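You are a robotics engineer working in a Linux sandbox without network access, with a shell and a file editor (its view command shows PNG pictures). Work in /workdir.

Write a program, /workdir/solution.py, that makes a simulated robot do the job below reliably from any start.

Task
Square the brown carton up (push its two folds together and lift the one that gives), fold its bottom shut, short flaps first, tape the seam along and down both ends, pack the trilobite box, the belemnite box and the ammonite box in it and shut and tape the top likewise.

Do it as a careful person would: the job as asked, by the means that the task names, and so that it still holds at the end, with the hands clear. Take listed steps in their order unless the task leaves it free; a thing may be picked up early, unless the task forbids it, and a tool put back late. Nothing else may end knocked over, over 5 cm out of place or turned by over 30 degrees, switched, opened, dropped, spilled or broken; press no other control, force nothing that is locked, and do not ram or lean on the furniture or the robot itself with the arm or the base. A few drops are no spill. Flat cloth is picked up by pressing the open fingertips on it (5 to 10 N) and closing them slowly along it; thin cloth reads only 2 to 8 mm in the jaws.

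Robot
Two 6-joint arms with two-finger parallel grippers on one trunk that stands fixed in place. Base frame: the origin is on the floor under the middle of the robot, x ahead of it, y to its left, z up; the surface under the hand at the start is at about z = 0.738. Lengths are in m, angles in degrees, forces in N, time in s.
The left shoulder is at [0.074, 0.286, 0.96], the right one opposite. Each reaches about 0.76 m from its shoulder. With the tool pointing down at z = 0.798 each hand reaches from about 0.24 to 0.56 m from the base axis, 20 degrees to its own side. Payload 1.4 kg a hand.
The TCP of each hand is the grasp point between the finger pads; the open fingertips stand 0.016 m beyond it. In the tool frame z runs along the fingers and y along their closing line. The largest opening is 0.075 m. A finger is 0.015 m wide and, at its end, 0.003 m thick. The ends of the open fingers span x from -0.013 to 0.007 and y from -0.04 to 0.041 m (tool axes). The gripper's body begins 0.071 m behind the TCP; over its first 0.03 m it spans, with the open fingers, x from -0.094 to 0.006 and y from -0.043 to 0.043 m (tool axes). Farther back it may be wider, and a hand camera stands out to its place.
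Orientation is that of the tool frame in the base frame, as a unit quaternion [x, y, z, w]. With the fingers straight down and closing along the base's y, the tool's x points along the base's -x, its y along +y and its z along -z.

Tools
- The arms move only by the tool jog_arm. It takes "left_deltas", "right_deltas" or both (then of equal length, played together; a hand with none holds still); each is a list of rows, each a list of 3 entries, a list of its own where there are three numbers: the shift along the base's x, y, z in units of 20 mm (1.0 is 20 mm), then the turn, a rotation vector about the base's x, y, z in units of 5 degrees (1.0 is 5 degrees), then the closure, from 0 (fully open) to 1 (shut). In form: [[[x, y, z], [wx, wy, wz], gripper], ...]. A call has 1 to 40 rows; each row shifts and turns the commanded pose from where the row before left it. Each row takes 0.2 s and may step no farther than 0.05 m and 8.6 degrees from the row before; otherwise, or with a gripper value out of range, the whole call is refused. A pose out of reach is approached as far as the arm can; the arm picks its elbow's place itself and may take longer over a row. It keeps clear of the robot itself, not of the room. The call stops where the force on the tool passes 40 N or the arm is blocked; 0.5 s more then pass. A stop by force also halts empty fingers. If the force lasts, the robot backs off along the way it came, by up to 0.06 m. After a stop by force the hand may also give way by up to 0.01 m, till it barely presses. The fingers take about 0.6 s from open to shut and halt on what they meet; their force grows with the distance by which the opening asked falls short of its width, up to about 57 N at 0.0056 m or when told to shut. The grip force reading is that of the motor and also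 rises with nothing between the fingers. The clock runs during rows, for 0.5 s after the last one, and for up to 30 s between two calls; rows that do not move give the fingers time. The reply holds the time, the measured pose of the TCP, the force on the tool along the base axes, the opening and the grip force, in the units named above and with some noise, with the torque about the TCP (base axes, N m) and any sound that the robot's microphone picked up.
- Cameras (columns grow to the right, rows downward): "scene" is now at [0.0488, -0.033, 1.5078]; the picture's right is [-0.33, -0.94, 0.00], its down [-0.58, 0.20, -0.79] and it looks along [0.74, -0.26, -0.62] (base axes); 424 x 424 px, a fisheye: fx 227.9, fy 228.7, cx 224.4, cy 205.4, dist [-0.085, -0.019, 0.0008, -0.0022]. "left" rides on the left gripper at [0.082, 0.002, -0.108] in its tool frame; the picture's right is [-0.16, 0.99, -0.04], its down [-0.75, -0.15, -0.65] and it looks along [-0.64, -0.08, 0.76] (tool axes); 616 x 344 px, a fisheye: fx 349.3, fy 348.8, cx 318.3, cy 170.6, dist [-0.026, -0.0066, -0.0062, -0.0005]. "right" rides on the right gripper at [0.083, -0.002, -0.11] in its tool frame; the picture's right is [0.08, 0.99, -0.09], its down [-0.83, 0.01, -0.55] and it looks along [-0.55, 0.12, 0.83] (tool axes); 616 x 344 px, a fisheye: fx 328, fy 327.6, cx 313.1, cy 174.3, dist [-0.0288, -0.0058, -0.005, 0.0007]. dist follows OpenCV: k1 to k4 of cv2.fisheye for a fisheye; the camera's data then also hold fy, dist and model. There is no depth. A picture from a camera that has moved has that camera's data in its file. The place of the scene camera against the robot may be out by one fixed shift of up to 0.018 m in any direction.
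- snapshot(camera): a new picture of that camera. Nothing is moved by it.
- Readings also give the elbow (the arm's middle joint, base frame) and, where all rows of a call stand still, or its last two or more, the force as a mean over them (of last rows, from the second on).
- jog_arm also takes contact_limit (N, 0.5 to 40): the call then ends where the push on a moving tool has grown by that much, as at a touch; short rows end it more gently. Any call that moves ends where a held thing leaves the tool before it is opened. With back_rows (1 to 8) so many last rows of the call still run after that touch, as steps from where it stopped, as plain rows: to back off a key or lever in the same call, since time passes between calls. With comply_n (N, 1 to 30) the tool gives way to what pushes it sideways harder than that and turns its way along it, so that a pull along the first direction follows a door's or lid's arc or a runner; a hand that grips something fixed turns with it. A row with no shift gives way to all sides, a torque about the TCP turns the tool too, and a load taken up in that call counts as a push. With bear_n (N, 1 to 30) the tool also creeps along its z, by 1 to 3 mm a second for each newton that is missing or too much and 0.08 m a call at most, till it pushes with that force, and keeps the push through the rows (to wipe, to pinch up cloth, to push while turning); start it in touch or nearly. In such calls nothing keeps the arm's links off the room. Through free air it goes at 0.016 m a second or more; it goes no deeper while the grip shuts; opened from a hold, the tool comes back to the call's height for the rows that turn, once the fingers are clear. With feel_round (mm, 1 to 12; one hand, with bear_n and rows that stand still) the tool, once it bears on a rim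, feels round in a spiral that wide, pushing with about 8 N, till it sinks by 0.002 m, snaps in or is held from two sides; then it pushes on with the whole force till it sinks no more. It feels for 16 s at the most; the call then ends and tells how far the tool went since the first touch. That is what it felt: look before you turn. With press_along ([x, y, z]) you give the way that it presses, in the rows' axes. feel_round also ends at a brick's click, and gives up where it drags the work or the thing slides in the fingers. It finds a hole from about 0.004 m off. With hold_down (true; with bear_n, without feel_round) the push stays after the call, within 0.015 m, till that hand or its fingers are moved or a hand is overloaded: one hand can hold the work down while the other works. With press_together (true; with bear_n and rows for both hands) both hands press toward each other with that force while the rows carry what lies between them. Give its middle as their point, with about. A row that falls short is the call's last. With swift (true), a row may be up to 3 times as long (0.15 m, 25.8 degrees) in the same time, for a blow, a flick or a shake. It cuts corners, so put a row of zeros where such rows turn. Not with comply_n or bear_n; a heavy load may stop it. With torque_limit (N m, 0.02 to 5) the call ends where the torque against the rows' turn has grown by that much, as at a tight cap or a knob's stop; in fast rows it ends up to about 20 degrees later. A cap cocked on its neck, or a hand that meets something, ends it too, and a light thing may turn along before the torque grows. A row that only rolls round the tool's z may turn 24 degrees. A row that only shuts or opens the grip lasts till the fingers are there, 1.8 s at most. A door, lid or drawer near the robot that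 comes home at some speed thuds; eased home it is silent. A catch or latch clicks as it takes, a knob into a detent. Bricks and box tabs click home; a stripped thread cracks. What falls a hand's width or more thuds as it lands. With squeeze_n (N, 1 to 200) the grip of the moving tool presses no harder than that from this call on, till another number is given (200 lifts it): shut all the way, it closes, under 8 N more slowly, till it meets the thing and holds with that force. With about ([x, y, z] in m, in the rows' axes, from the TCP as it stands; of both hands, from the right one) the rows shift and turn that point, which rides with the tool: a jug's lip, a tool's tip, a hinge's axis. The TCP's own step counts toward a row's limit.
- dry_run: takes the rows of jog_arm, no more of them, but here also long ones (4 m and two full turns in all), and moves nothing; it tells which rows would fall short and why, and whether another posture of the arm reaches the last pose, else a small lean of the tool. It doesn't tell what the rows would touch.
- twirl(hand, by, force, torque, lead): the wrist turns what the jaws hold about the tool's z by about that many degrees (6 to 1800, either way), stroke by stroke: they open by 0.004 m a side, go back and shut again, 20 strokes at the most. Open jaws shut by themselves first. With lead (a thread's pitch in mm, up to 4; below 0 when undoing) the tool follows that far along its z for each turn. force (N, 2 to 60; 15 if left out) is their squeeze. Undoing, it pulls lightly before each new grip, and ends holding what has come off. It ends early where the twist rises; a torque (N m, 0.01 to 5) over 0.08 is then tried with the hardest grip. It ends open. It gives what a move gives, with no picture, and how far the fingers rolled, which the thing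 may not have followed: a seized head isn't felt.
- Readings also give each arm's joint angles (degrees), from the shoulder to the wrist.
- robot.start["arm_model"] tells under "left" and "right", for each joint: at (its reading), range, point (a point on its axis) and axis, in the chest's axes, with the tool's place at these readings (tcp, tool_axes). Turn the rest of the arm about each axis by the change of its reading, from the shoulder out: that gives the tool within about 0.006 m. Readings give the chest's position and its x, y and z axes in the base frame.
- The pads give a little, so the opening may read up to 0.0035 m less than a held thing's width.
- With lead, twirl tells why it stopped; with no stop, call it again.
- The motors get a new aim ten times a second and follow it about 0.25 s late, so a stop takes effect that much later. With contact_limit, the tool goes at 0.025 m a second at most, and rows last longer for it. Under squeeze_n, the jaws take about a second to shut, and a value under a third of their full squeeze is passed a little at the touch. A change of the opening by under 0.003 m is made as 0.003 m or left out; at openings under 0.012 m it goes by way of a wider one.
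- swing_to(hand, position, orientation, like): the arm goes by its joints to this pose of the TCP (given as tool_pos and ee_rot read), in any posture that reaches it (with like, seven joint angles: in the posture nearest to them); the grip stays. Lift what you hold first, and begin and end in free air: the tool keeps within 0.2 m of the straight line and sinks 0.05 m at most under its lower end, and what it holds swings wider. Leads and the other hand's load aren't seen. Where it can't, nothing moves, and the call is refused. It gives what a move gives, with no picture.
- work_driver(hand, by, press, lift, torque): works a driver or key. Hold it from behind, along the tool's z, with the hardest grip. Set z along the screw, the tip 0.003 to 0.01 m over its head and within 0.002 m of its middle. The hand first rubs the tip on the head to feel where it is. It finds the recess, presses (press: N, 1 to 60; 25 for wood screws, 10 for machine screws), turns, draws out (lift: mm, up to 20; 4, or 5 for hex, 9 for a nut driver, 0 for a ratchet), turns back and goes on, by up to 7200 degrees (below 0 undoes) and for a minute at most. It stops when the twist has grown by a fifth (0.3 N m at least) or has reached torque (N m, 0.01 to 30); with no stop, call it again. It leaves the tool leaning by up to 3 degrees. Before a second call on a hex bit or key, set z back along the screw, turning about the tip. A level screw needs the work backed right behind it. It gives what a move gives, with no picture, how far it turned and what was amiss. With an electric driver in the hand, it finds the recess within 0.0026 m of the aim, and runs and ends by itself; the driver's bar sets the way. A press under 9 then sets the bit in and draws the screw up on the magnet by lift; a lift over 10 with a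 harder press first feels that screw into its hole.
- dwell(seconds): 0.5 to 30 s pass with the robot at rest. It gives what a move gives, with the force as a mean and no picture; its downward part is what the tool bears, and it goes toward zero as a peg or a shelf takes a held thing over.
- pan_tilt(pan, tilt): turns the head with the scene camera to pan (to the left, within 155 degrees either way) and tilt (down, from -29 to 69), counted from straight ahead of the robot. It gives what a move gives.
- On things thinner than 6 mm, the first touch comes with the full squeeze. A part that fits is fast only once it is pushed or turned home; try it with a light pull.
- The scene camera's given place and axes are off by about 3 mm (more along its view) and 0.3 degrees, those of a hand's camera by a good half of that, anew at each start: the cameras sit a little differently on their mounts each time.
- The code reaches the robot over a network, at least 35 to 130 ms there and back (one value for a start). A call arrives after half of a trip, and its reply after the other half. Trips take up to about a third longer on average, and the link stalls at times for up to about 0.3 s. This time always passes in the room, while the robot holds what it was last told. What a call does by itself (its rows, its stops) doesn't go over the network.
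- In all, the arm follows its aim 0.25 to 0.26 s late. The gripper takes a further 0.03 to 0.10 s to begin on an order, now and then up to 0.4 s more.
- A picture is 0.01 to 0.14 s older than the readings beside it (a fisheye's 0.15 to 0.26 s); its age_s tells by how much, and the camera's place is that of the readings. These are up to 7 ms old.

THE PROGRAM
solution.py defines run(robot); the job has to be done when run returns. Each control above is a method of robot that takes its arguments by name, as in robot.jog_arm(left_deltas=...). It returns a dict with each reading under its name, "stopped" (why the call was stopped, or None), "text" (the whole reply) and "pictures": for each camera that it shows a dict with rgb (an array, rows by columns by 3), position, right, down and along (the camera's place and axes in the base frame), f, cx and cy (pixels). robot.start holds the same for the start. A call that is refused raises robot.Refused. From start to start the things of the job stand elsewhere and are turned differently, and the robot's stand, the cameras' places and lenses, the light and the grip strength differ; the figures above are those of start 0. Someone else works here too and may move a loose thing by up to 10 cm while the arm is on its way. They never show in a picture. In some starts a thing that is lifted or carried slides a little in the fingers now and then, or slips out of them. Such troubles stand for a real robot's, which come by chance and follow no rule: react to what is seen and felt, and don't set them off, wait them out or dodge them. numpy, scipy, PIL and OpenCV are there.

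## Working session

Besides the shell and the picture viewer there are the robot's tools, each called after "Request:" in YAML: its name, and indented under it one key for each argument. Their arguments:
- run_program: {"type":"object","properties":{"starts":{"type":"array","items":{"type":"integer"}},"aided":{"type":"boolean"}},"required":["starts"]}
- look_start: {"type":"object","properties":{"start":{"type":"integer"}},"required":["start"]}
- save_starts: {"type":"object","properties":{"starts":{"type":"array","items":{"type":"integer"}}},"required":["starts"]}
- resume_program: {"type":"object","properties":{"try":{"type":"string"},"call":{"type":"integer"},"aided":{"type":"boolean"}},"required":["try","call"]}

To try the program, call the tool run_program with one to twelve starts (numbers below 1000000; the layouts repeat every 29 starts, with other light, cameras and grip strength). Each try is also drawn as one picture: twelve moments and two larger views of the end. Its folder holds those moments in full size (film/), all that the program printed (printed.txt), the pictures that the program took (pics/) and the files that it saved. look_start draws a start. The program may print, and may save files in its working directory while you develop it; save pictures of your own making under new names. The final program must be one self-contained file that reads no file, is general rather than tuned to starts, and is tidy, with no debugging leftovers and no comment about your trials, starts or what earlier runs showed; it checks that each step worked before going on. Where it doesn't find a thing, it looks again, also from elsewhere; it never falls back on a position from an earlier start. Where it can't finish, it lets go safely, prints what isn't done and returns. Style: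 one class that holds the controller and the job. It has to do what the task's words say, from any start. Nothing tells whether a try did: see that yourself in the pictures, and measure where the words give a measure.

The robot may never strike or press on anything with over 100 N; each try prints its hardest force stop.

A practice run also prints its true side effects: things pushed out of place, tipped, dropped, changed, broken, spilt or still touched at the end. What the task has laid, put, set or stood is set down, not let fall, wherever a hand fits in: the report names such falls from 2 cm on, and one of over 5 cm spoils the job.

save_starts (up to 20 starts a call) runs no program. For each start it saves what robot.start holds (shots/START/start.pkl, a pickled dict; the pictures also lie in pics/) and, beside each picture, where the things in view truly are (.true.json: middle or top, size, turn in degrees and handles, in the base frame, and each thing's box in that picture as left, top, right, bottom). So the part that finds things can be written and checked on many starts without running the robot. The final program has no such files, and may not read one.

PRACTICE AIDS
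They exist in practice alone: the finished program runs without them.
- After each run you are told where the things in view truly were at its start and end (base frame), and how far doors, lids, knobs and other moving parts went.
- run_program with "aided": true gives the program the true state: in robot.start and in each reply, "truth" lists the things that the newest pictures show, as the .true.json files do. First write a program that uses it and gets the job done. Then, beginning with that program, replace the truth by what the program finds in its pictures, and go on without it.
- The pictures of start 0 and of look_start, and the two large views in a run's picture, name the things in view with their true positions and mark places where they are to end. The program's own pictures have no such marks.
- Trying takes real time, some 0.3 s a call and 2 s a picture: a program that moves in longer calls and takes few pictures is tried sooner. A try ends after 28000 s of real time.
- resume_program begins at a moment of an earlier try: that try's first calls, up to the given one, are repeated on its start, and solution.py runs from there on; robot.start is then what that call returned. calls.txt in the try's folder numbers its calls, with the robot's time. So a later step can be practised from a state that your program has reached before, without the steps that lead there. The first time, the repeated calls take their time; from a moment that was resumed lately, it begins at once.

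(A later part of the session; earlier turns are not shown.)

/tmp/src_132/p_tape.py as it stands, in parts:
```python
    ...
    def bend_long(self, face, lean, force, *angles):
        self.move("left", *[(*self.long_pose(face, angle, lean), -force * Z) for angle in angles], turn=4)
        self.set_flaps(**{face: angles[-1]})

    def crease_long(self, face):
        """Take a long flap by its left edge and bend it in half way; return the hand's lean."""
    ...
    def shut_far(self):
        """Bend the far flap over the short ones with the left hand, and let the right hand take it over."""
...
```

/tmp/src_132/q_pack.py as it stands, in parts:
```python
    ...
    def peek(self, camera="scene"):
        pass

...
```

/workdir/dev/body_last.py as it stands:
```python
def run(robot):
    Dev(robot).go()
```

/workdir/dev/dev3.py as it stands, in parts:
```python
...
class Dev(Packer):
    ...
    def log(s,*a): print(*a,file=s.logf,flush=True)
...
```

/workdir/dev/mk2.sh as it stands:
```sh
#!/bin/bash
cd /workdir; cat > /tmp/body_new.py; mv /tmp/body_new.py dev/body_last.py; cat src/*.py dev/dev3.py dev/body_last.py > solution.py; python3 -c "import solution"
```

View /tmp/a.png

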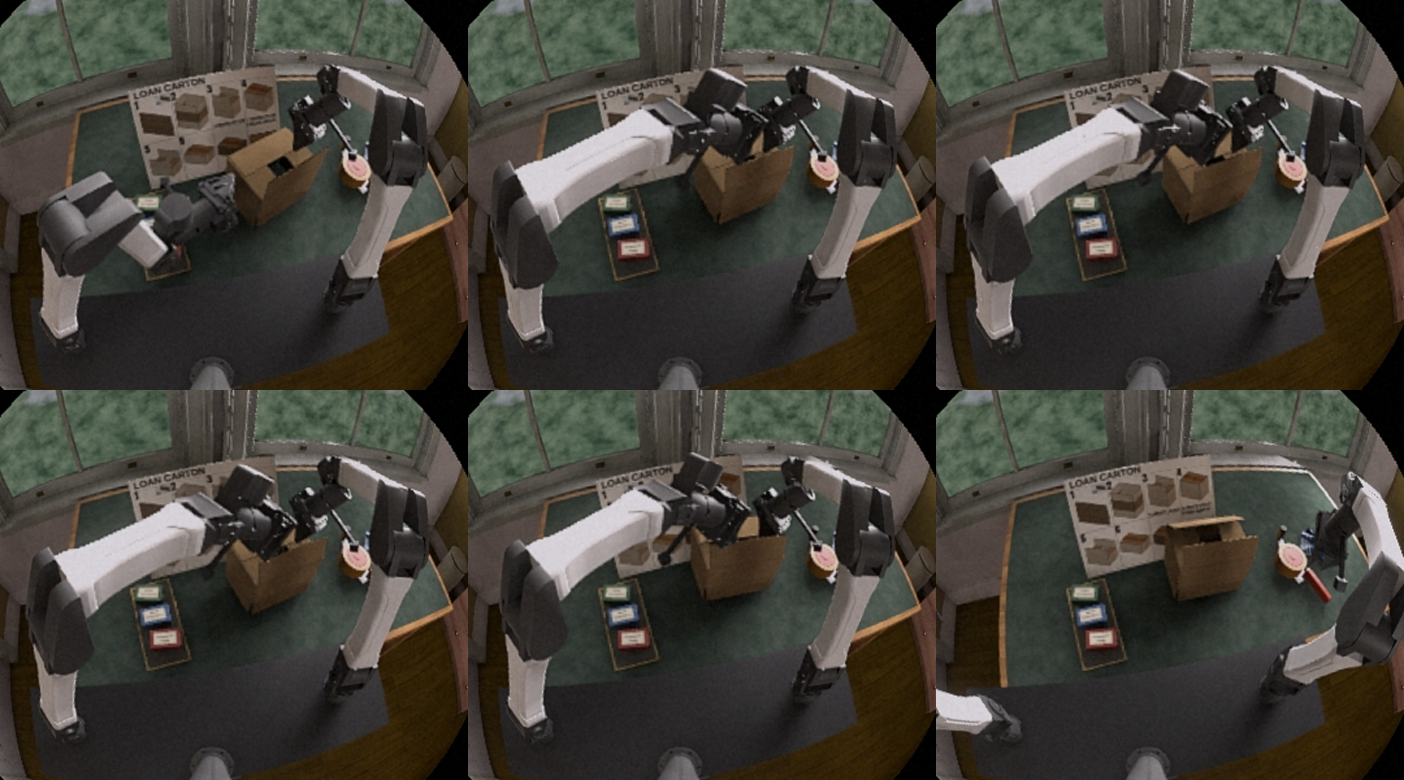

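```bash
cd /workdir && sed -n 175,520p src/p_tape.py
```

```text
            return False
        self.load[hand], self.cargo[hand] = (weight, (centre - p) @ axes), np.c_[(balls[:, :3] - p) @ axes, balls[:, 3]]
        self.taken[hand] = name, self.width(hand), (p, axes)
        del self.obstacles[name]
        return True

    def let_go(self, hand, opening):
        self.load[hand], self.cargo[hand] = (0.0, TCP), ()
        del self.taken[hand]
        self.nudge(hand, TCP)
        self.jaws(hand, opening)

    def put_down(self, hand, p, axes, point=TCP, away=Z):
        self.travel({hand: (p + 0.04 * Z, axes)}, point)
        self.move(hand, (p, axes), point=point, step=0.008)
        self.let_go(hand, 0.066)
        self.nudge(hand, 0.09 * away)

    def gun_pose(self, place, grip, above=0.0):
        """The pose for a grip; where the side plate is on top, the handle is taken farther back."""
        turn, spot = (rot("z", place[..., 3]), grip[..., :3] * [1, np.sign(self.face), 1]
                      - 0.018 * X * (self.face < 0) * (grip[..., :1] < 0))
        return (place[..., :3] + (turn @ spot[..., None])[..., 0] + (GUN_HEIGHT + above) * Z,
                turn @ rot("x", grip[..., 4]) @ rot("y", grip[..., 3]) @ DOWN @ rot("z", np.sign(self.face) * grip[..., 5]))

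    def gun_ease(self, places, grips):
        return np.min([self.ease("right", *self.gun_pose(places, grips, above), TCP, ("table", "clutter"), opening=0.05, gun=[])
                       for above in (0, 0.08)], 0)

    def gun_crowding(self, places):
        """How much the gun at these places is too near other things or off the felt."""
        balls, roll = (points @ RESTS[self.face][0].T * [1, 1, 0] + 0.02 * Z for points in (GUN_BALLS[:, :3], ring(ROLL, 0.055)))
        things = self.room(places, balls, "gun")[0]
        head, handle = (self.room(places, outline)[1] for outline in (np.vstack([roll, balls[-4:]]), balls[:4]))
        return lack(things, 0.04) + 2 * lack(things, 0.01) + lack(head, 0.02) + lack(handle, -0.03)

    def find_gun(self):
        """Look for the gun from the head, with the right arm out of the way; in doubt of how it rests, also from that hand."""
        for out in (105, 80, 10, 45):
            self.rest("right", out=out)
            view = self.look()
            self.track(view)
            guesses = self.spot_stray_gun(view)
            if guesses:
                break
        else:
            raise Trouble("the tape gun isn't to be seen")
        self.set_gun(*guesses[0][1:])
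        if any(face != self.face or apart(place - self.gun) > 0.03
               for score, place, face in guesses if score > guesses[0][0] - 0.2):
            self.closure["right"] = 0.0
            self.travel({"right": self.vantages("right", self.gun[:3], 1)[0]}, TCP)
            self.set_gun(*self.weigh_guns(self.look("right"), guesses)[0][1:])

    def check_gun(self, grip):
        """Look at the gun, from the open right hand if that can be done; False if it lies otherwise than it was thought to."""
        before, face, self.closure["right"] = self.gun, self.face, 0.1
        if face == 1:
            p, axes = self.gun_pose(before, grip, 0.1)
            self.travel({"right": (np.r_[(at(before, -0.03 * X) - axes @ (CAMERA + 0.22 * GAZE))[:2], p[2]], axes)}, TCP)
            place, score = self.spot_hub(self.look("right"))
            self.note("hub", place, score)
            self.set_gun(place if score > 0.55 else before, 1)
        if face != 1 or score <= 0.55:
            self.find_gun()
        return self.face == face and apart(self.gun - before) < 0.03

    def grip_gun(self, widths):
        """Shut the fingers on the gun and lift it; False if their opening doesn't fit."""
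        turn, height = RESTS[self.face]
        middle = self.gun + [0, 0, height, 0]
        if not self.pick_up("right", "gun", widths, GUN_WEIGHT, at(middle, 0.03 * turn[:, 0]),
                            np.c_[at(middle, GUN_BALLS[:, :3] @ turn.T), GUN_BALLS[:, 3]], 200):
            return False
        self.gun_home = self.gun if self.gun_home is None else self.gun_home
        self.nudge("right", 0.04 * Z, step=0.012)
        return True

    def take_gun(self, grip):
        """Look at the gun and pick it up; False if that didn't work."""
        if self.check_gun(grip):
            self.travel({"right": self.gun_pose(self.gun, grip, 0.07)}, TCP)
            self.move("right", self.gun_pose(self.gun, grip), point=TCP, step=0.018)
            if self.grip_gun((0.015, 0.028)):
                return True
            self.find_gun()
        return False

    def put_gun(self, place, grip):
        self.put_down("right", *self.gun_pose(place, grip))
        self.set_gun(place, self.face)

    def plan_carry(self, target):
        """The grip and the place with which the gun gets nearest to a target in one go, and their ease."""
        shares = grid(np.linspace(1, 0.2, 5), np.linspace(1, 0, 5))
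        places = self.gun + shares[:, [0, 0, 0, 1]] * np.r_[(target - self.gun)[:3], wrap(target[3] - self.gun[3])]
        ease = np.minimum(self.gun_ease(self.gun, CARRYING), self.gun_ease(places[:, None], CARRYING))
        cost = 8 * lack(ease, 0.1) + (4 * self.gun_crowding(places) * (shares.min(1) < 1) - shares.mean(1))[:, None]
        where, which = np.unravel_index(cost.argmin(), cost.shape)
        return CARRYING[which], places[where], ease[where, which]

    def move_gun(self, target):
        """Bring the lying gun nearer to a place; True if it is then seen to lie there."""
        grip, place, ease = self.plan_carry(target)
        if ease > -0.1:
            if self.take_gun(grip):
                self.put_gun(place, grip)
                return apart(place - target) < 0.025 and self.check_gun(grip)
        else:
            self.drag_gun()
        return False

    def easiest(self, grips):
        return grips[np.argsort(lack(self.gun_ease(self.gun, grips), 0.6) + np.abs(grips[:, 3:5]) @ [0.001, 0.005])[:8]]

    def reach_gun(self, grip, ease, opening):
        """Bring the open fingers round the gun."""
        if ease < -0.4:
            raise Trouble("the tape gun is out of reach")
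        (p, axes), self.closure["right"] = self.gun_pose(self.gun, grip), 1 - opening / OPENING
        self.travel({"right": (p + 0.02 * Z - 0.05 * axes[:, 2], axes)}, TCP)
        self.move("right", (p, axes), point=TCP, step=0.015)

    def trail(self, ways):
        """The places that the gun comes to as it trails behind its roller along these ways."""
        rollers, middles = at(self.gun, ROLLER * [1, self.face, 1]) + ways, [self.gun[:3] + ways[0]]
        for roller in rollers[1:]:
            middles.append(roller + unit(middles[-1] - roller) * np.linalg.norm(ROLLER))
        bearings = np.degrees(np.arctan2(*(rollers - middles).T[1::-1]).T)
        return np.dstack([middles, self.gun[3] + bearings - bearings[0]])

    def plan_drag(self):
        """The grip and the way, round the other things, that drag the gun in front of the right arm, and their ease."""
        grips, head = self.easiest(DRAGGING), frame(self.gun)[1][:, 0]
        ways = np.hstack([np.linspace(0, 1, 7)[:, None, None] * ring(TCP, 0.22, 24)
                          + np.outer([0, 1, 1, 0.9, 0.7, 0.4, 0], bow * head)[:, None] for bow in (0, 0.07, -0.07)])
        places = self.gun + ways @ np.eye(3, 4)
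        ease = np.minimum.accumulate(self.gun_ease(places[:, :, None], grips))
        held, trailed = (0.4 * np.cumsum([self.gun_crowding(row) for row in way], 0)
                         + np.linalg.norm(way[..., :2] - HANDY, axis=-1) for way in (places, self.trail(ways)))
        cost = 2 * lack(ease, 0.6) + np.abs(grips[:, 4]) / 300 + np.where(grips[:, 0] < 0, held[..., None], trailed[..., None])
        cost[0] = np.inf
        last, way, which = np.unravel_index(cost.argmin(), cost.shape)
        return grips[which], places[:last + 1, way], ease[last, way, which]

    def drag_gun(self):
        """Take hold of the lying gun where the hand can, and drag it nearer. Fingers that are tilted much only hook it."""
        grip, way, ease = self.plan_drag()
        opening = OPENING - 0.0003 * abs(grip[4])
        self.reach_gun(grip, ease, opening)
        self.jaws("right", 0.012 if abs(grip[4]) < 30 else 0.044, squeeze_n=15)
        pulls = 2.7 * unit(np.gradient(way[:, :3], axis=0)) - Z
        self.move("right", *[(*self.gun_pose(place, grip), pull) for place, pull in zip(way, pulls)], point=TCP, step=0.012)
        self.nudge("right", TCP)
        self.jaws("right", opening)
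        self.nudge("right", 0.03 * Z - 0.05 * self.aim["right"][1][:, 2])
        self.set_gun(way[-1], self.face)
        self.find_gun()

    def plan_laying(self):
        """A grip on the top of the standing gun's roll, the place and the tilted grip that lay it down, and their ease."""
        turn = RESTS[self.face][0]
        grips = self.easiest(grid([turn[0] @ ROLL], [0], [0.068], range(-40, 41, 10), range(-20, 21, 10), (0, 180)))
        tilted = grips * [1, 0, 0, 1, 0, 1] + np.array([[[0, 0, 0.056, 0, tilt, 0]] for tilt in (-50, 50)])
        places = self.places(0.04, range(0, 360, 20), HANDY, 0.1)
        things, felt = self.room(places, np.vstack([border(0.15, 0.07, 0.02), [0.02 * Z]]), "gun")
        ease = np.minimum(self.gun_ease(self.gun, grips), self.gun_ease(places[:, None, None], tilted))
        cost = (2 * lack(ease, 0.5) + np.abs(grips[:, 3:5]) @ [0.002, 0.01] + [[0], [0.3]]
                + (8 * lack(things, 0.04) + 8 * lack(felt, 0.02)
                   - 0.2 * rot("z", places[:, 3])[:, 0] @ turn[:, 0])[:, None, None])
        where, side, which = np.unravel_index(cost.argmin(), cost.shape)
        return grips[which], places[where], tilted[side, which], ease[where, side, which]

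    def lay_gun(self):
        """Lift a gun that stands on its rim by its roll, and lay it down."""
        grip, place, tilted, ease = self.plan_laying()
        self.reach_gun(grip, ease, OPENING)
        if self.grip_gun((0.04, 0.066)):
            p, axes = self.gun_pose(place, tilted)
            self.put_down("right", p, axes, away=-axes[:, 2])
            self.set_gun(place, 1)
        self.find_gun()

    def hoist(self, place, roll):
        turn = rot("z", place[..., 3])
        return [(place[..., :3] + turn @ [along, HANDLE[1] * self.face, GUN_HEIGHT + above],
                 turn @ rot("y", lean) @ DOWN @ rot("z", roll))
                for along, above, lean in HOIST]

    def turning_place(self):
        places = self.places(0.02, range(0, 91, 10), self.parking, 0.1)
        things, felt = self.room(places, np.vstack([border(0.15, 0.06, 0.02), [0.02 * Z]]), "gun")
        ease = np.min([self.ease("right", *pose, TCP, gun=[]) for roll in (0, 180) for pose in self.hoist(places, roll)], 0)
        return least(places, 8 * lack(things, 0.03) + 5 * lack(felt, 0.01) + lack(ease, 0.6))

    def turn_gun_over(self):
        """Raise the handle in a light grip till it is in line with the fingers, roll it by half a turn and lower it again."""
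        up, down = self.hoist(self.gun, 0), self.hoist(self.gun, 180)[::-1]
        self.move("right", up[1], up[0], point=TCP, step=0.018)
        if self.pick_up("right", "gun", (0.015, 0.03), GUN_WEIGHT / 2, up[0][0], np.zeros((0, 4)), 12):
            self.move("right", *up[1:], point=TCP, step=0.015)
            self.jaws("right", 0, squeeze_n=200)
            p, axes = up[-1][0] + 0.04 * Z, up[-1][1]
            way = max((-90, 90), key=lambda roll: self.margin("right", p, axes @ rot("z", roll)))
            self.move("right", *[(p, axes @ rot("z", roll)) for roll in (0, way, 180)], down[0], point=TCP, step=0.015)
            self.jaws("right", 0, squeeze_n=12)
            self.move("right", *down[1:], point=TCP, step=0.015)
            self.let_go("right", 0.066)
            self.nudge("right", 0.09 * Z)
            self.set_gun(np.r_[at(self.gun, 2 * self.face * HANDLE[1] * Y), self.gun[3]], -self.face)
        self.find_gun()

    def make_room(self):
        """Choose the carton's spot and lay the gun out of its way, turned so that the hand can take it for taping."""
        self.spot = self.choose_spot()
        places, flat_spot = self.places(0.02, range(10, 81, 10), self.gun, 0.25), self.flat_place("gun")
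        busy = [box for place in (self.carton, flat_spot)
                for box in placed(place, FLAT + [(-0.22 * Y, np.eye(3), np.array([0.08, 0.05, 0.1]))])]
        busy += placed(self.spot, [(-0.08 * Y, np.eye(3), np.array([0.13, 0.16, 0.1]))])
        clear = np.min([box_distance(at_all(places, GUN_BALLS[:, :3]), box) - GUN_BALLS[:, 3] for box in busy], (0, 2))
        ease = np.minimum(self.gun_ease(places, TAPING), self.gun_ease(places, CARRYING[0]))
        self.parking = least(places, np.linalg.norm((places - self.gun) * [1, 1, 0, 0.001], axis=1)
                             + lack(ease, 0.5) + 3 * lack(ease, 0.2)
                             + 8 * self.gun_crowding(places) + 4 * lack(clear, 0.02))
        self.carry_gun(self.parking)

    def carry_gun(self, place):
        """Bring the gun to a place, lying on its proper face, also after a fall. A sighting that led nowhere is doubted."""
        for _ in range(20):
            if "gun" not in self.obstacles:
                self.find_gun()
            sighting = self.gun, self.face
            with suppress(Slip):
                if self.face > 1:
                    self.lay_gun()
                elif self.face < 0:
                    if self.move_gun(self.turning_place()):
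                        self.turn_gun_over()
                elif self.move_gun(place):
                    return self.doubted.clear()
                self.doubted.append(sighting)
        raise Trouble("the tape gun can't be brought to its place")

    def roller_pose(self, x, y, z, pitch=90, push=TCP):
        """The roller's place by the carton's rim, the right hand's axes and its push."""
        return (at(self.carton, x, y, self.form.rim + z),
                rot("z", self.carton[3] - 90) @ rot("y", pitch) @ rot("x", 90) @ TAPING_AXES,
                frame(self.carton)[1] @ push)

    def roll(self, *stops, step=0.008):
        """Lead the gun's roller through these stops; True if tape is heard coming off the roll."""
        self.move("right", *[self.roller_pose(*stop) for stop in stops], point=NOSE, step=step, turn=3)
        return "rip" in str(self.reading.get("heard"))

    def roller_place(self):
        """Where the roller is in the carton's frame. The carton may have given way to it."""
        self.track()
        return (self.pose("right", NOSE)[0] - at(self.carton, 0, 0, self.form.rim)) @ frame(self.carton)[1]

    def tape_wall(self):
        """Roll tape up the right end; return how far aside the roller has to be aimed, and where the top begins."""
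        for aside in (0, -0.014, 0.014, -0.028):
            self.roll((aside, -0.13, -0.052), step=0.015)
            self.settle("right", point=NOSE, within=0.003)
            ripped = self.roll(*[(aside, -0.116, -0.052, 90, 6.5 * Y)] * 2, step=0.006)
            x = aside + np.clip(0.7 * self.miss("right", NOSE) @ self.outward("near"), -0.008, 0.008)
            self.track()
            if self.roll((x, -0.116, -0.028, 90, 6.5 * Y), step=0.006) or ripped:
                edge = np.clip(self.roller_place()[1] + 0.019, -0.105, -0.085)
                self.roll((x, -0.116, -0.004, 90, 6.5 * Y), step=0.004)
                return aside, edge
        return None

    def tape_top(self, aside, edge):
        """Roll tape from the right end to past the middle of the seam, and pull the gun back so that it cuts."""
        self.roll((aside, -0.118, 0.005), (aside, -0.118, 0.03), step=0.012)
        for edge in edge + np.array([0, 0.012, 0.024]):
            self.track()
            self.roll((aside, edge, 0.03, 85), step=0.012)
            self.settle("right", point=NOSE, within=0.003)
            self.roll((aside, edge, 0.016, 85, -7 * Z), step=0.005)
            miss = self.miss("right", NOSE) @ frame(self.carton)[1]
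            if miss[2] > -0.018:
                break
            self.roll((aside, -0.125, 0.03, 85))
        x = aside - np.clip(0.7 * miss[0], -0.008, 0.008)
        ripped = self.roll((x, edge + 0.01, 0.016, 85, Y - 7 * Z), (x, 0.012, 0.016, 85, Y - 7 * Z), step=0.01)
        self.roll((x, 0.012, 0.016, 85), (x, 0.012, 0.03, 85), (x, -0.04, 0.13, 85), step=0.02)
        return ripped

    def lay_strip(self):
        """While the left hand holds the flaps down, tape up the right end and along the seam; True if both were heard."""
        self.travel({"right": self.roller_pose(0, -0.17, 0)[:2]}, NOSE)
        self.track()
        found = self.tape_wall()
        ripped = bool(found) and self.tape_top(*found)
        if not found:
            self.roll((0, -0.17, 0), step=0.015)
        self.peek("right")
        self.put_gun(self.parking, TAPING)
        return ripped

    def is_taped(self):
        """Whether the right hand's camera sees tape on the right end and along the right half of the seam."""
        rim, self.closure["right"] = self.form.rim, 0.0
        self.travel({"right": (at(self.carton, 0.012, -0.18, rim + 0.08), squeeze_axes(1, self.carton[3], -10, 17, 90))})
        line = np.vstack([grid([0], [-LONG / 2 - CARD], rim - np.arange(0.001, 0.036, 0.004)),
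                          grid([0], np.arange(-0.102, -0.01, 0.004), [rim + CARD])])
        view = self.look("right")
        stripes = [self.stripe(view, line + aside * X) for aside in (0, -0.008, 0.008)]
        self.note(max(stripes, key=lambda stripe: (stripe > TAPED).sum()))
        return any((stripe < TAPED).sum() < 3 and len(stripe) > 0.7 * len(line) for stripe in stripes)

    def release_flaps(self):
        self.nudge("left", TCP)
        self.nudge("left", 0.07 * Z)

    def tape_end(self, rest):
        """Lay a strip until it is seen to lie there, and let go of the flaps. Without that strip they rest at this angle."""
        ripped = 0
        for _ in range(8):
            if not self.aim["left"][2].any():
                self.set_flaps(near=rest, far=rest)
                self.shove(self.spot)
                self.rest("right")
                self.hold_flaps()
            held = self.carton
            with suppress(Slip):
                if "gun" in self.obstacles and self.face == 1 and apart(self.gun - self.parking) < 0.06 and self.take_gun(TAPING):
                    ripped += self.lay_strip()
                    if ripped == 3 or self.is_taped():
                        return self.release_flaps()
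                    continue
            self.carry_gun(self.parking)
            if apart(self.carton - held) > 0.02 or np.linalg.norm(self.miss("left")) > 0.02:
                self.release_flaps()
        raise Trouble("the tape doesn't stick")

    def tape_first_end(self):
        """Tape one end and half of the seam. The other end then counts as the right one, so that it is turned there."""
        self.tape_end(50)
        self.set_carton(self.carton - [0, 0, 0, 180])
```

```bash
cd /workdir && cat dev/dev3.py | head -120; grep -nE "^ *(185|187|190|191|192)\b" runs/133_start500063/calls.txt | cut -c1-150
```

```text
import pickle, glob, time, sys
A=np.array
def r3(v,n=3): return str(np.round(np.asarray(v,float),n).tolist()).replace('.0,',',').replace('.0]',']').replace(', ',',').replace('-0,','0,').replace('-0]','0]')
def mm(p): p=A(p,float); return r3(np.r_[p[:3]*1e3,p[3:]],0).replace(',nan','')
class Dev(Packer):
    SKIP=('robot','reading','logf','recf','steps')
    def __init__(s,robot,run=None,n=None):
        s.n=0; s.truth={}; s.extra=''
        super().__init__(robot)
        if run: s.__dict__.update(pickle.load(open(glob.glob(f'/workdir/runs/{run}*/st/{n}.pkl')[0],'rb')))
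        s.form=Form(*s.form); s.obstacles['stand']=BODY; s.logf=open('log.txt','w'); import os; os.makedirs('st',exist_ok=True)
        for t in robot.start.get('truth') or []: s.truth[t['name']]=dict(t,n=s.n)
    def log(s,*a): print(*a,file=s.logf,flush=True)
    def peek(s,camera='scene'): s.call('snapshot',camera=camera)
    def note(s,*a): s.log('  note',*[('%.3g'%v if isinstance(v,float) else r3(v) if isinstance(v,np.ndarray) else v) for v in a])
    def track(s,*a,**k):
        old=s.carton; r=super().track(*a,**k); t=s.true_carton() if s.truth else None
        s.log('  seen',mm(s.carton[:2]),'%.0f'%s.carton[3],'moved %.0f'%(r*1e3),'sk%.0f'%s.form.skew*int(abs(s.form.skew)>4.5),'q%.2f'%s.q,'' if t is None else 'err'+mm((s.carton-t[:4])[:2])+'%.0f'%wrap(s.carton[3]-t[3],180)); return r
    def match(s,*a):
        r=super().match(*a); s.q=r[2]; return r
    def go(s,first=0,last=99):
        def logged(i,name,f):
            s.log('==',i,name,'call',s.n); s.began=s.n; s.step=i
            try: f()
            except (Trouble,s.robot.Refused) as e: s.log('TROUBLE',e); raise
            s.peek()
            if i==S[-1][0]: s.log('== DONE')
        S=list(enumerate(Packer.steps(s)))[first:last+1]; s.steps=lambda:[(name,partial(logged,i,name,f)) for i,(name,f) in S]
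        try: s.work()
        except Exception as e:
            import traceback; s.log('TROUBLE crash',traceback.format_exc()[-500:].replace('\n',' '))
    def force(s,h,point=None):
        q=s.joints(h); point=s.aim[h][3] if point is None else point; t0=s.torques(h,q,TCP,point)[1]
        J=np.transpose([s.torques(h,q,e,point)[1]-t0 for e in np.eye(3)])*COMPLIANCE[:,None]
        return np.linalg.lstsq(J,q-s.goal[h]-COMPLIANCE*t0,rcond=None)[0]
    def where(s):
        f=sys._getframe(2); o=[]
        while f:
            if f.f_code.co_name not in('sweep','move','nudge','<lambda>','<listcomp>','call','play','look','run','<module>','wrapped') and 'self' in f.f_locals and f.f_locals['self'] is s: o.append(f.f_code.co_name)
            f=f.f_back
        return '<'.join(o[:2])
    def call(s,name,**a):
        r=super().call(name,**a); s.n+=1
        for t in r.get('truth') or []: s.truth[t['name']]=dict(t,n=s.n)
        if name=='snapshot':
            st={k:v for k,v in s.__dict__.items() if k not in s.SKIP}; st['form']=tuple(s.form)
            if name=='snapshot':
                c=a['camera']; d=r['pictures'][c]; st['shot']=(c,d,{k:v for k,v in s.reading.items() if k not in('pictures','text','truth')},s.where())
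                cv2.imwrite(f'v{s.n:03d}_{c}.png',d['rgb'][...,::-1]); s.log('  #',s.n,c,s.change())
            pickle.dump(st,open(f'st/{s.n}.pkl','wb'))
        if name=='swing_to': s.log('  SWING',s.n,a['hand'],r.get('stopped'))
        if name=='jog_arm':
            ex=' '.join(k[:24]+':'+str(v)[:60] for k,v in r.items() if not k.startswith(('left_','right_','chest','head','left joints','right joints')) and k not in('t','text','truth','pictures','stopped') and v and 'so far' not in k and 'stopped' not in k)
            s.extra=ex
            if r['stopped']: s.log('  STOP',r['stopped'][10:130],r.get('heard') or '')
        return r
    def play(s,paths,**o):
        aims={h:p[-1] for h,p in paths.items()}; warn={}
        for h,p in paths.items():
            P,R=A([a[0] for a in p]),A([a[1] for a in p]); m=s.margin(h,P,R).min()
            if m<0: warn[h[0]+':MARGIN']=round(m)
            for k,g in s.gaps(h,P,R,max(s.width(h)*bool(s.load[h][0]),(1-s.closure[h])*.075),len(paths)==1 and s.aim[MATE[h]],('table','carton','gun')).items():
                if g.min()<0 and (k!='carton' or 'travel' in s.where()): warn[h[0]+':'+k]=round(g.min()*1e3)
        ok=super().play(paths,**o)
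        if warn: s.extra+=' NEAR '+str(warn)
        s.log(s.n,f"t{s.reading['t']:.0f}",s.where(),' | '.join(f"{h[0]} {mm(s.pose(h,a[3])[0])} e{mm(s.pose(h,a[3])[0]-a[0]-a[1]@a[3])}{' F'+r3(s.force(h),0) if np.any(a[2]) else ''} w{s.width(h)*1e3:.0f} q{r3(s.joints(h),0)}" for h,a in aims.items()),s.extra+s.change())
        return ok
    def true_carton(s):
        T=s.truth; n=max(t.get('n',0) for t in T.values()); c=T['brown carton']; F={k[13:]:A(t['centre']) for k,t in T.items() if t.get('n',0)==n and k.startswith('brown') and 'centre' in t}
        P=[(F[a]+F[b])/2 for a,b in(('','back wall'),('left wall','right wall'),*[(f'{i} {e} flap',f'{j} {e} flap') for e in('top','bottom') for i,j in(('left','right'),('front','back'))]) if a in F and b in F]
        return np.r_[P[0] if P else [np.nan]*3,[wrap(c['yaw']+90),c['tilt']] if '' in F else [np.nan]*2]
    def change(s):
        T=s.truth
        if 'brown carton' not in T: return ''
        now={'C':mm(s.true_carton()),**{''.join(w[0] for w in k.split()[2:]):'%.0f'%(t['now']+1e-3) for k,t in T.items() if 'now' in t and 'back wall' not in k and 'right wall' not in k}}
        now.update({k.split()[-1][:3] if 'box' not in k else k[:3]:mm(np.r_[t['centre'],t.get('yaw',0),t.get('tilt',0)]) for k,t in T.items() if 'brown' not in k and 'centre' in t})
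        now={k:v.replace('-0','0') for k,v in now.items()}; old=getattr(s,'shown',now); s.shown=now
        return ''.join(f' {k}={v}' for k,v in now.items() if old.get(k,v)!=v)
def traced(*names):
    def short(v):
        if isinstance(v,tuple) and len(v)==4 and isinstance(v[2],list): v=(v[0],v[1],v[2][0],v[3])
        if isinstance(v,dict): return '{'+' '.join(f'{k[:4]}:{short(x)}' for k,x in v.items())+'}' if 'rgb' not in v else 'view'
        if isinstance(v,np.ndarray): return mm(v) if v.ndim==1 and len(v)>2 else 'z'+r3(v[:,2],2)+'x'+r3(v[:,0],2) if v.shape==(3,3) else r3(v) if v.size<3 else '..'
        if isinstance(v,(tuple,list)): return '('+' '.join(map(short,v[:6]))+')'
        return '%.3g'%v if isinstance(v,(float,np.floating)) else str(v)[:12]
    for name in names:
        def make(name):
            def wrapped(s,*a,**k):
                t=time.process_time(); r=getattr(Packer,name)(s,*a,**k); t=time.process_time()-t
                s.log('!',name,short(r),'%.1fs'%t if t>.5 else ''); return r
            return wrapped
        setattr(Dev,name,make(name))
traced('lay_strip','plan_box','plan_stand','plan_long','plan_short','is_open','shows_bottom','prise','choose_spot','flat_place','plan_carry','plan_drag','plan_laying')
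def true_gun(t,table):
    c,h=A(t['centre']),A(t['handles'][0]); best=None
    for f in ([1] if t.get('tilt',0)<45 else [-1] if t['tilt']>135 else [2,3,4]):
        turn,height=RESTS[f]; v=turn@HANDLE; yaw=np.degrees(np.arctan2(*(h-c)[1::-1])-np.arctan2(v[1],v[0])) if f>1 else t['yaw']
        e=abs(c[2]-table-height)+abs((h-c)[2]-v[2])
        if best is None or e<best[0]: best=e,np.r_[c[:2],table,yaw],f
    return best[1],best[2],best[0]
def _find_gun(s):
    Packer.find_gun(s); t=s.truth.get('red tape gun')
    if t:
        p,f,e=true_gun(t,s.table); d=np.r_[(s.gun-p)[:3],wrap(s.gun[3]-p[3])]; bad=f!=s.face or apart(d)>.03
        s.log('  note found',mm(s.gun),s.face,'err',mm(d),'WRONG true %d'%f if bad else '','ODD %.3f'%e if e>.015 else '')
        if bad and getattr(s,'cheat',False): s.set_gun(p,f)
Dev.find_gun=_find_gun
185:185 359.8 s snapshot
187:187 363.3 s snapshot
190:190 371.6 s jog_arm
191:191 374.3 s jog_arm
192:192 377.0 s jog_arm
```

```bash
cd /workdir && dev/mk2.sh <<'E'
def run(robot):
    d=Dev(robot,'133_start500063',168)
    d.peek(); d.log(d.shown)
    d.shut_far()
    lean = d.crease_long("near"); d.peek()
    d.bend_long("near", lean, 6, 54, 66, 80); d.peek(); d.peek('right')
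E
```

```text
(no output)
```

Request:
resume_program:
  try: "133_start500063"
  call: 168
  aided: true

```text
start 500063: the program ran to its end; ended at 375 s after 27 calls; force stops 0; side effects: loan back bottom is still touched; loan front bottom is still touched; picture: runs/134_start500063/film.png
truly, at the start (base frame, m): brown carton middle [0.285, -0.112, 0.735], turned -88.0 degrees; trilobite box middle [0.354, 0.083, 0.76], turned 94.0 degrees; brown carton inside top [0.245, -0.113, 0.807], turned -88.0 degrees; belemnite box middle [0.424, 0.095, 0.76], turned 78.0 degrees; ammonite box middle [0.285, 0.062, 0.76], turned -94.0 degrees; brown carton left wall middle [0.284, -0.082, 0.741], turned to 2.0 degrees (shut 90.0, open 0.0); brown carton left top flap middle [0.361, -0.079, 0.741], turned to 0.0 degrees (shut 90.0, open 0.0); brown carton front top flap middle [0.366, -0.109, 0.735], turned to 0.0 degrees (shut 90.0, open 0.0); brown carton left bottom flap middle [0.206, -0.085, 0.741], turned to 0.0 degrees (shut 90.0, open 0.0); brown carton front bottom flap middle [0.204, -0.115, 0.735], turned to 0.0 degrees (shut 90.0, open 0.0); brown carton back wall middle [0.29, -0.252, 0.744], turned to 178.0 degrees (shut 90.0, open 0.0); loan board middle [0.348, 0.08, 0.739], turned 97.0 degrees; brown carton back top flap middle [0.372, -0.248, 0.744], turned to 0.0 degrees (shut 90.0, open 0.0); brown carton back bottom flap middle [0.209, -0.255, 0.744], turned to 0.0 degrees (shut 90.0, open 0.0); carton leaflet middle [0.61, -0.11, 0.866], turned -83.0 degrees
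truly, at the end (base frame, m): brown carton middle [0.358, -0.265, 0.85], turned -76.0 degrees; trilobite box middle [0.354, 0.083, 0.76], turned 94.0 degrees; belemnite box middle [0.424, 0.095, 0.76], turned 78.0 degrees; ammonite box middle [0.285, 0.062, 0.76], turned -94.0 degrees; brown carton right bottom flap middle [0.443, -0.31, 0.891], turned to 90.0 degrees (shut 90.0, open 0.0); brown carton left bottom flap middle [0.412, -0.182, 0.891], turned to 90.0 degrees (shut 90.0, open 0.0); brown carton right wall middle [0.453, -0.345, 0.85], turned to 91.5 degrees (shut 90.0, open 0.0); brown carton back bottom flap middle [0.462, -0.235, 0.895], turned to 90.4 degrees (shut 90.0, open 0.0); brown carton front bottom flap middle [0.379, -0.26, 0.924], turned to 36.7 degrees (shut 90.0, open 0.0); brown carton left wall middle [0.402, -0.147, 0.85], turned to 91.5 degrees (shut 90.0, open 0.0); brown carton back wall middle [0.497, -0.227, 0.85], turned to 88.5 degrees (shut 90.0, open 0.0); brown carton right top flap middle [0.452, -0.345, 0.772], turned to 0.0 degrees (shut 90.0, open 0.0); brown carton left top flap middle [0.402, -0.147, 0.772], turned to 0.0 degrees (shut 90.0, open 0.0); brown carton front top flap middle [0.357, -0.266, 0.768], turned to -1.3 degrees (shut 90.0, open 0.0); brown carton back top flap middle [0.494, -0.227, 0.768], turned to 3.6 degrees (shut 90.0, open 0.0); carton leaflet middle [0.61, -0.11, 0.866], turned -83.0 degrees
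truly, parts that move: brown carton left wall turns from 90 (shut) to 0 (open) degrees: 2 at the start, 2 to 135 on the way, 91.5 at the end; brown carton left top flap turns from 90 (shut) to 0 (open) degrees: 0 at the start, 0 to 0 on the way, 0 at the end; brown carton front top flap turns from 90 (shut) to 0 (open) degrees: 0 at the start, -2 to 3 on the way, -1.3 at the end; brown carton left bottom flap turns from 90 (shut) to 0 (open) degrees: 0 at the start, 0 to 117.6 on the way, 90 at the end; brown carton front bottom flap turns from 90 (shut) to 0 (open) degrees: 0 at the start, -9.8 to 36.7 on the way, 36.7 at the end; brown carton back wall turns from 90 (shut) to 0 (open) degrees: 178 at the start, 45 to 178 on the way, 88.5 at the end; brown carton back top flap turns from 90 (shut) to 0 (open) degrees: 0 at the start, 0 to 8.9 on the way, 3.6 at the end; brown carton back bottom flap turns from 90 (shut) to 0 (open) degrees: 0 at the start, -15 to 90.4 on the way, 90.4 at the end
```

```bash
cd /workdir && cat runs/134*/log.txt | sed -E 's/ q\[[^]]*\]//g' | cut -c1-260
```

```text
  # 169 scene 
{'C': '[406,-250,850,20,90]', 'lbf': '114', 'lw': '87', 'fbf': '-1', 'bbf': '-7', 'rbf': '108', 'ltf': '0', 'ftf': '1', 'btf': '1', 'tri': '[354,83,760,94,0]', 'bel': '[424,95,760,78,0]', 'amm': '[285,62,760,-94,0]', 'lea': '[610,-110,866,-83,0]', 'boa': '[348
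! plan_long 10 
170 t334 travel<crease_long l [432,-111,951] e[-3,-1,-5] w41  rbf=109
  # 171 scene 
  seen [413,-249] 16 moved 6  q0.92 err[6,1]-4
172 t336 crease_long<shut_far l [458,-156,959] e[-2,-1,3] w41  lbf=115
173 t338 jaws<crease_long l [458,-158,959] e[-2,-2,3] w3  C=[412,-249,850,18,90] lbf=116 lw=89 bbf=-1 rbf=110 ftf=0 btf=2
174 t342 bend_long<crease_long l [433,-161,951] e[12,6,9] F[0,-2,-9] w8  C=[424,-244,850,25,90] lbf=118 lw=87 fbf=-10 bbf=20 rbf=112 ftf=1
175 t344 shut_far r [385,-239,965] e[-3,-3,-9] w0  C=[426,-246,850,23,90] lbf=85 lw=89 fbf=-1 bbf=43 rbf=87 btf=1
176 t348 travel<shut_far r [450,-303,960] e[-5,-3,-19] w0 
  SWING 177 right None
178 t350 travel<shut_far r [449,-303,998] e[-1,-1,-2] w0  C=[426,-245,850,23,90] lbf=86 btf=2
179 t351 travel<shut_far r [452,-300,976] e[-3,-1,-4] w0 
180 t354 bend_long<shut_far l [405,-170,914] e[2,2,0] F[0,0,-6] w3  C=[423,-245,850,21,90] lbf=89 lw=90 bbf=76 rbf=89 btf=1
181 t356 shut_far r [452,-303,911] e[-3,-4,-1] F[1,1,-6] w0  bbf=78
182 t357 bend_long<shut_far l [409,-169,916] e[5,4,2] w3  C=[423,-244,850,21,90]
183 t358 jaws<shut_far l [408,-169,915] e[5,3,2] w13  bbf=81
184 t359 shut_far l [392,-125,902] e[2,4,-10] w13  bbf=82
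185 t360 shut_far r [449,-305,894] e[-6,-6,-5] F[1,1,-9] w0  lbf=90 bbf=90 rbf=90
  # 186 scene 
  seen [425,-245] 21 moved 14  q0.95 err[2,-1]0
! plan_long 16 
187 t364 travel<crease_long l [311,-153,959] e[-1,-3,3] w41 
  # 188 scene 
  seen [426,-245] 21 moved 1  q0.94 err[3,-1]0
189 t366 crease_long l [330,-193,957] e[1,0,1] w41 
190 t368 jaws<crease_long l [327,-193,954] e[-2,0,-2] w3  C=[424,-244,850,20,90] fbf=0 ftf=0 btf=2
191 t372 bend_long<crease_long l [358,-182,942] e[-8,-4,1] F[1,1,-8] w5  C=[428,-244,850,20,90] lw=91 fbf=31 ftf=-1 btf=3
  # 192 scene 
193 t375 bend_long l [369,-179,942] e[-17,-8,34] F[4,-1,-10] w18  C=[428,-246,850,14,90] lw=92 fbf=37 btf=4
  # 194 scene 
  # 195 right 
```

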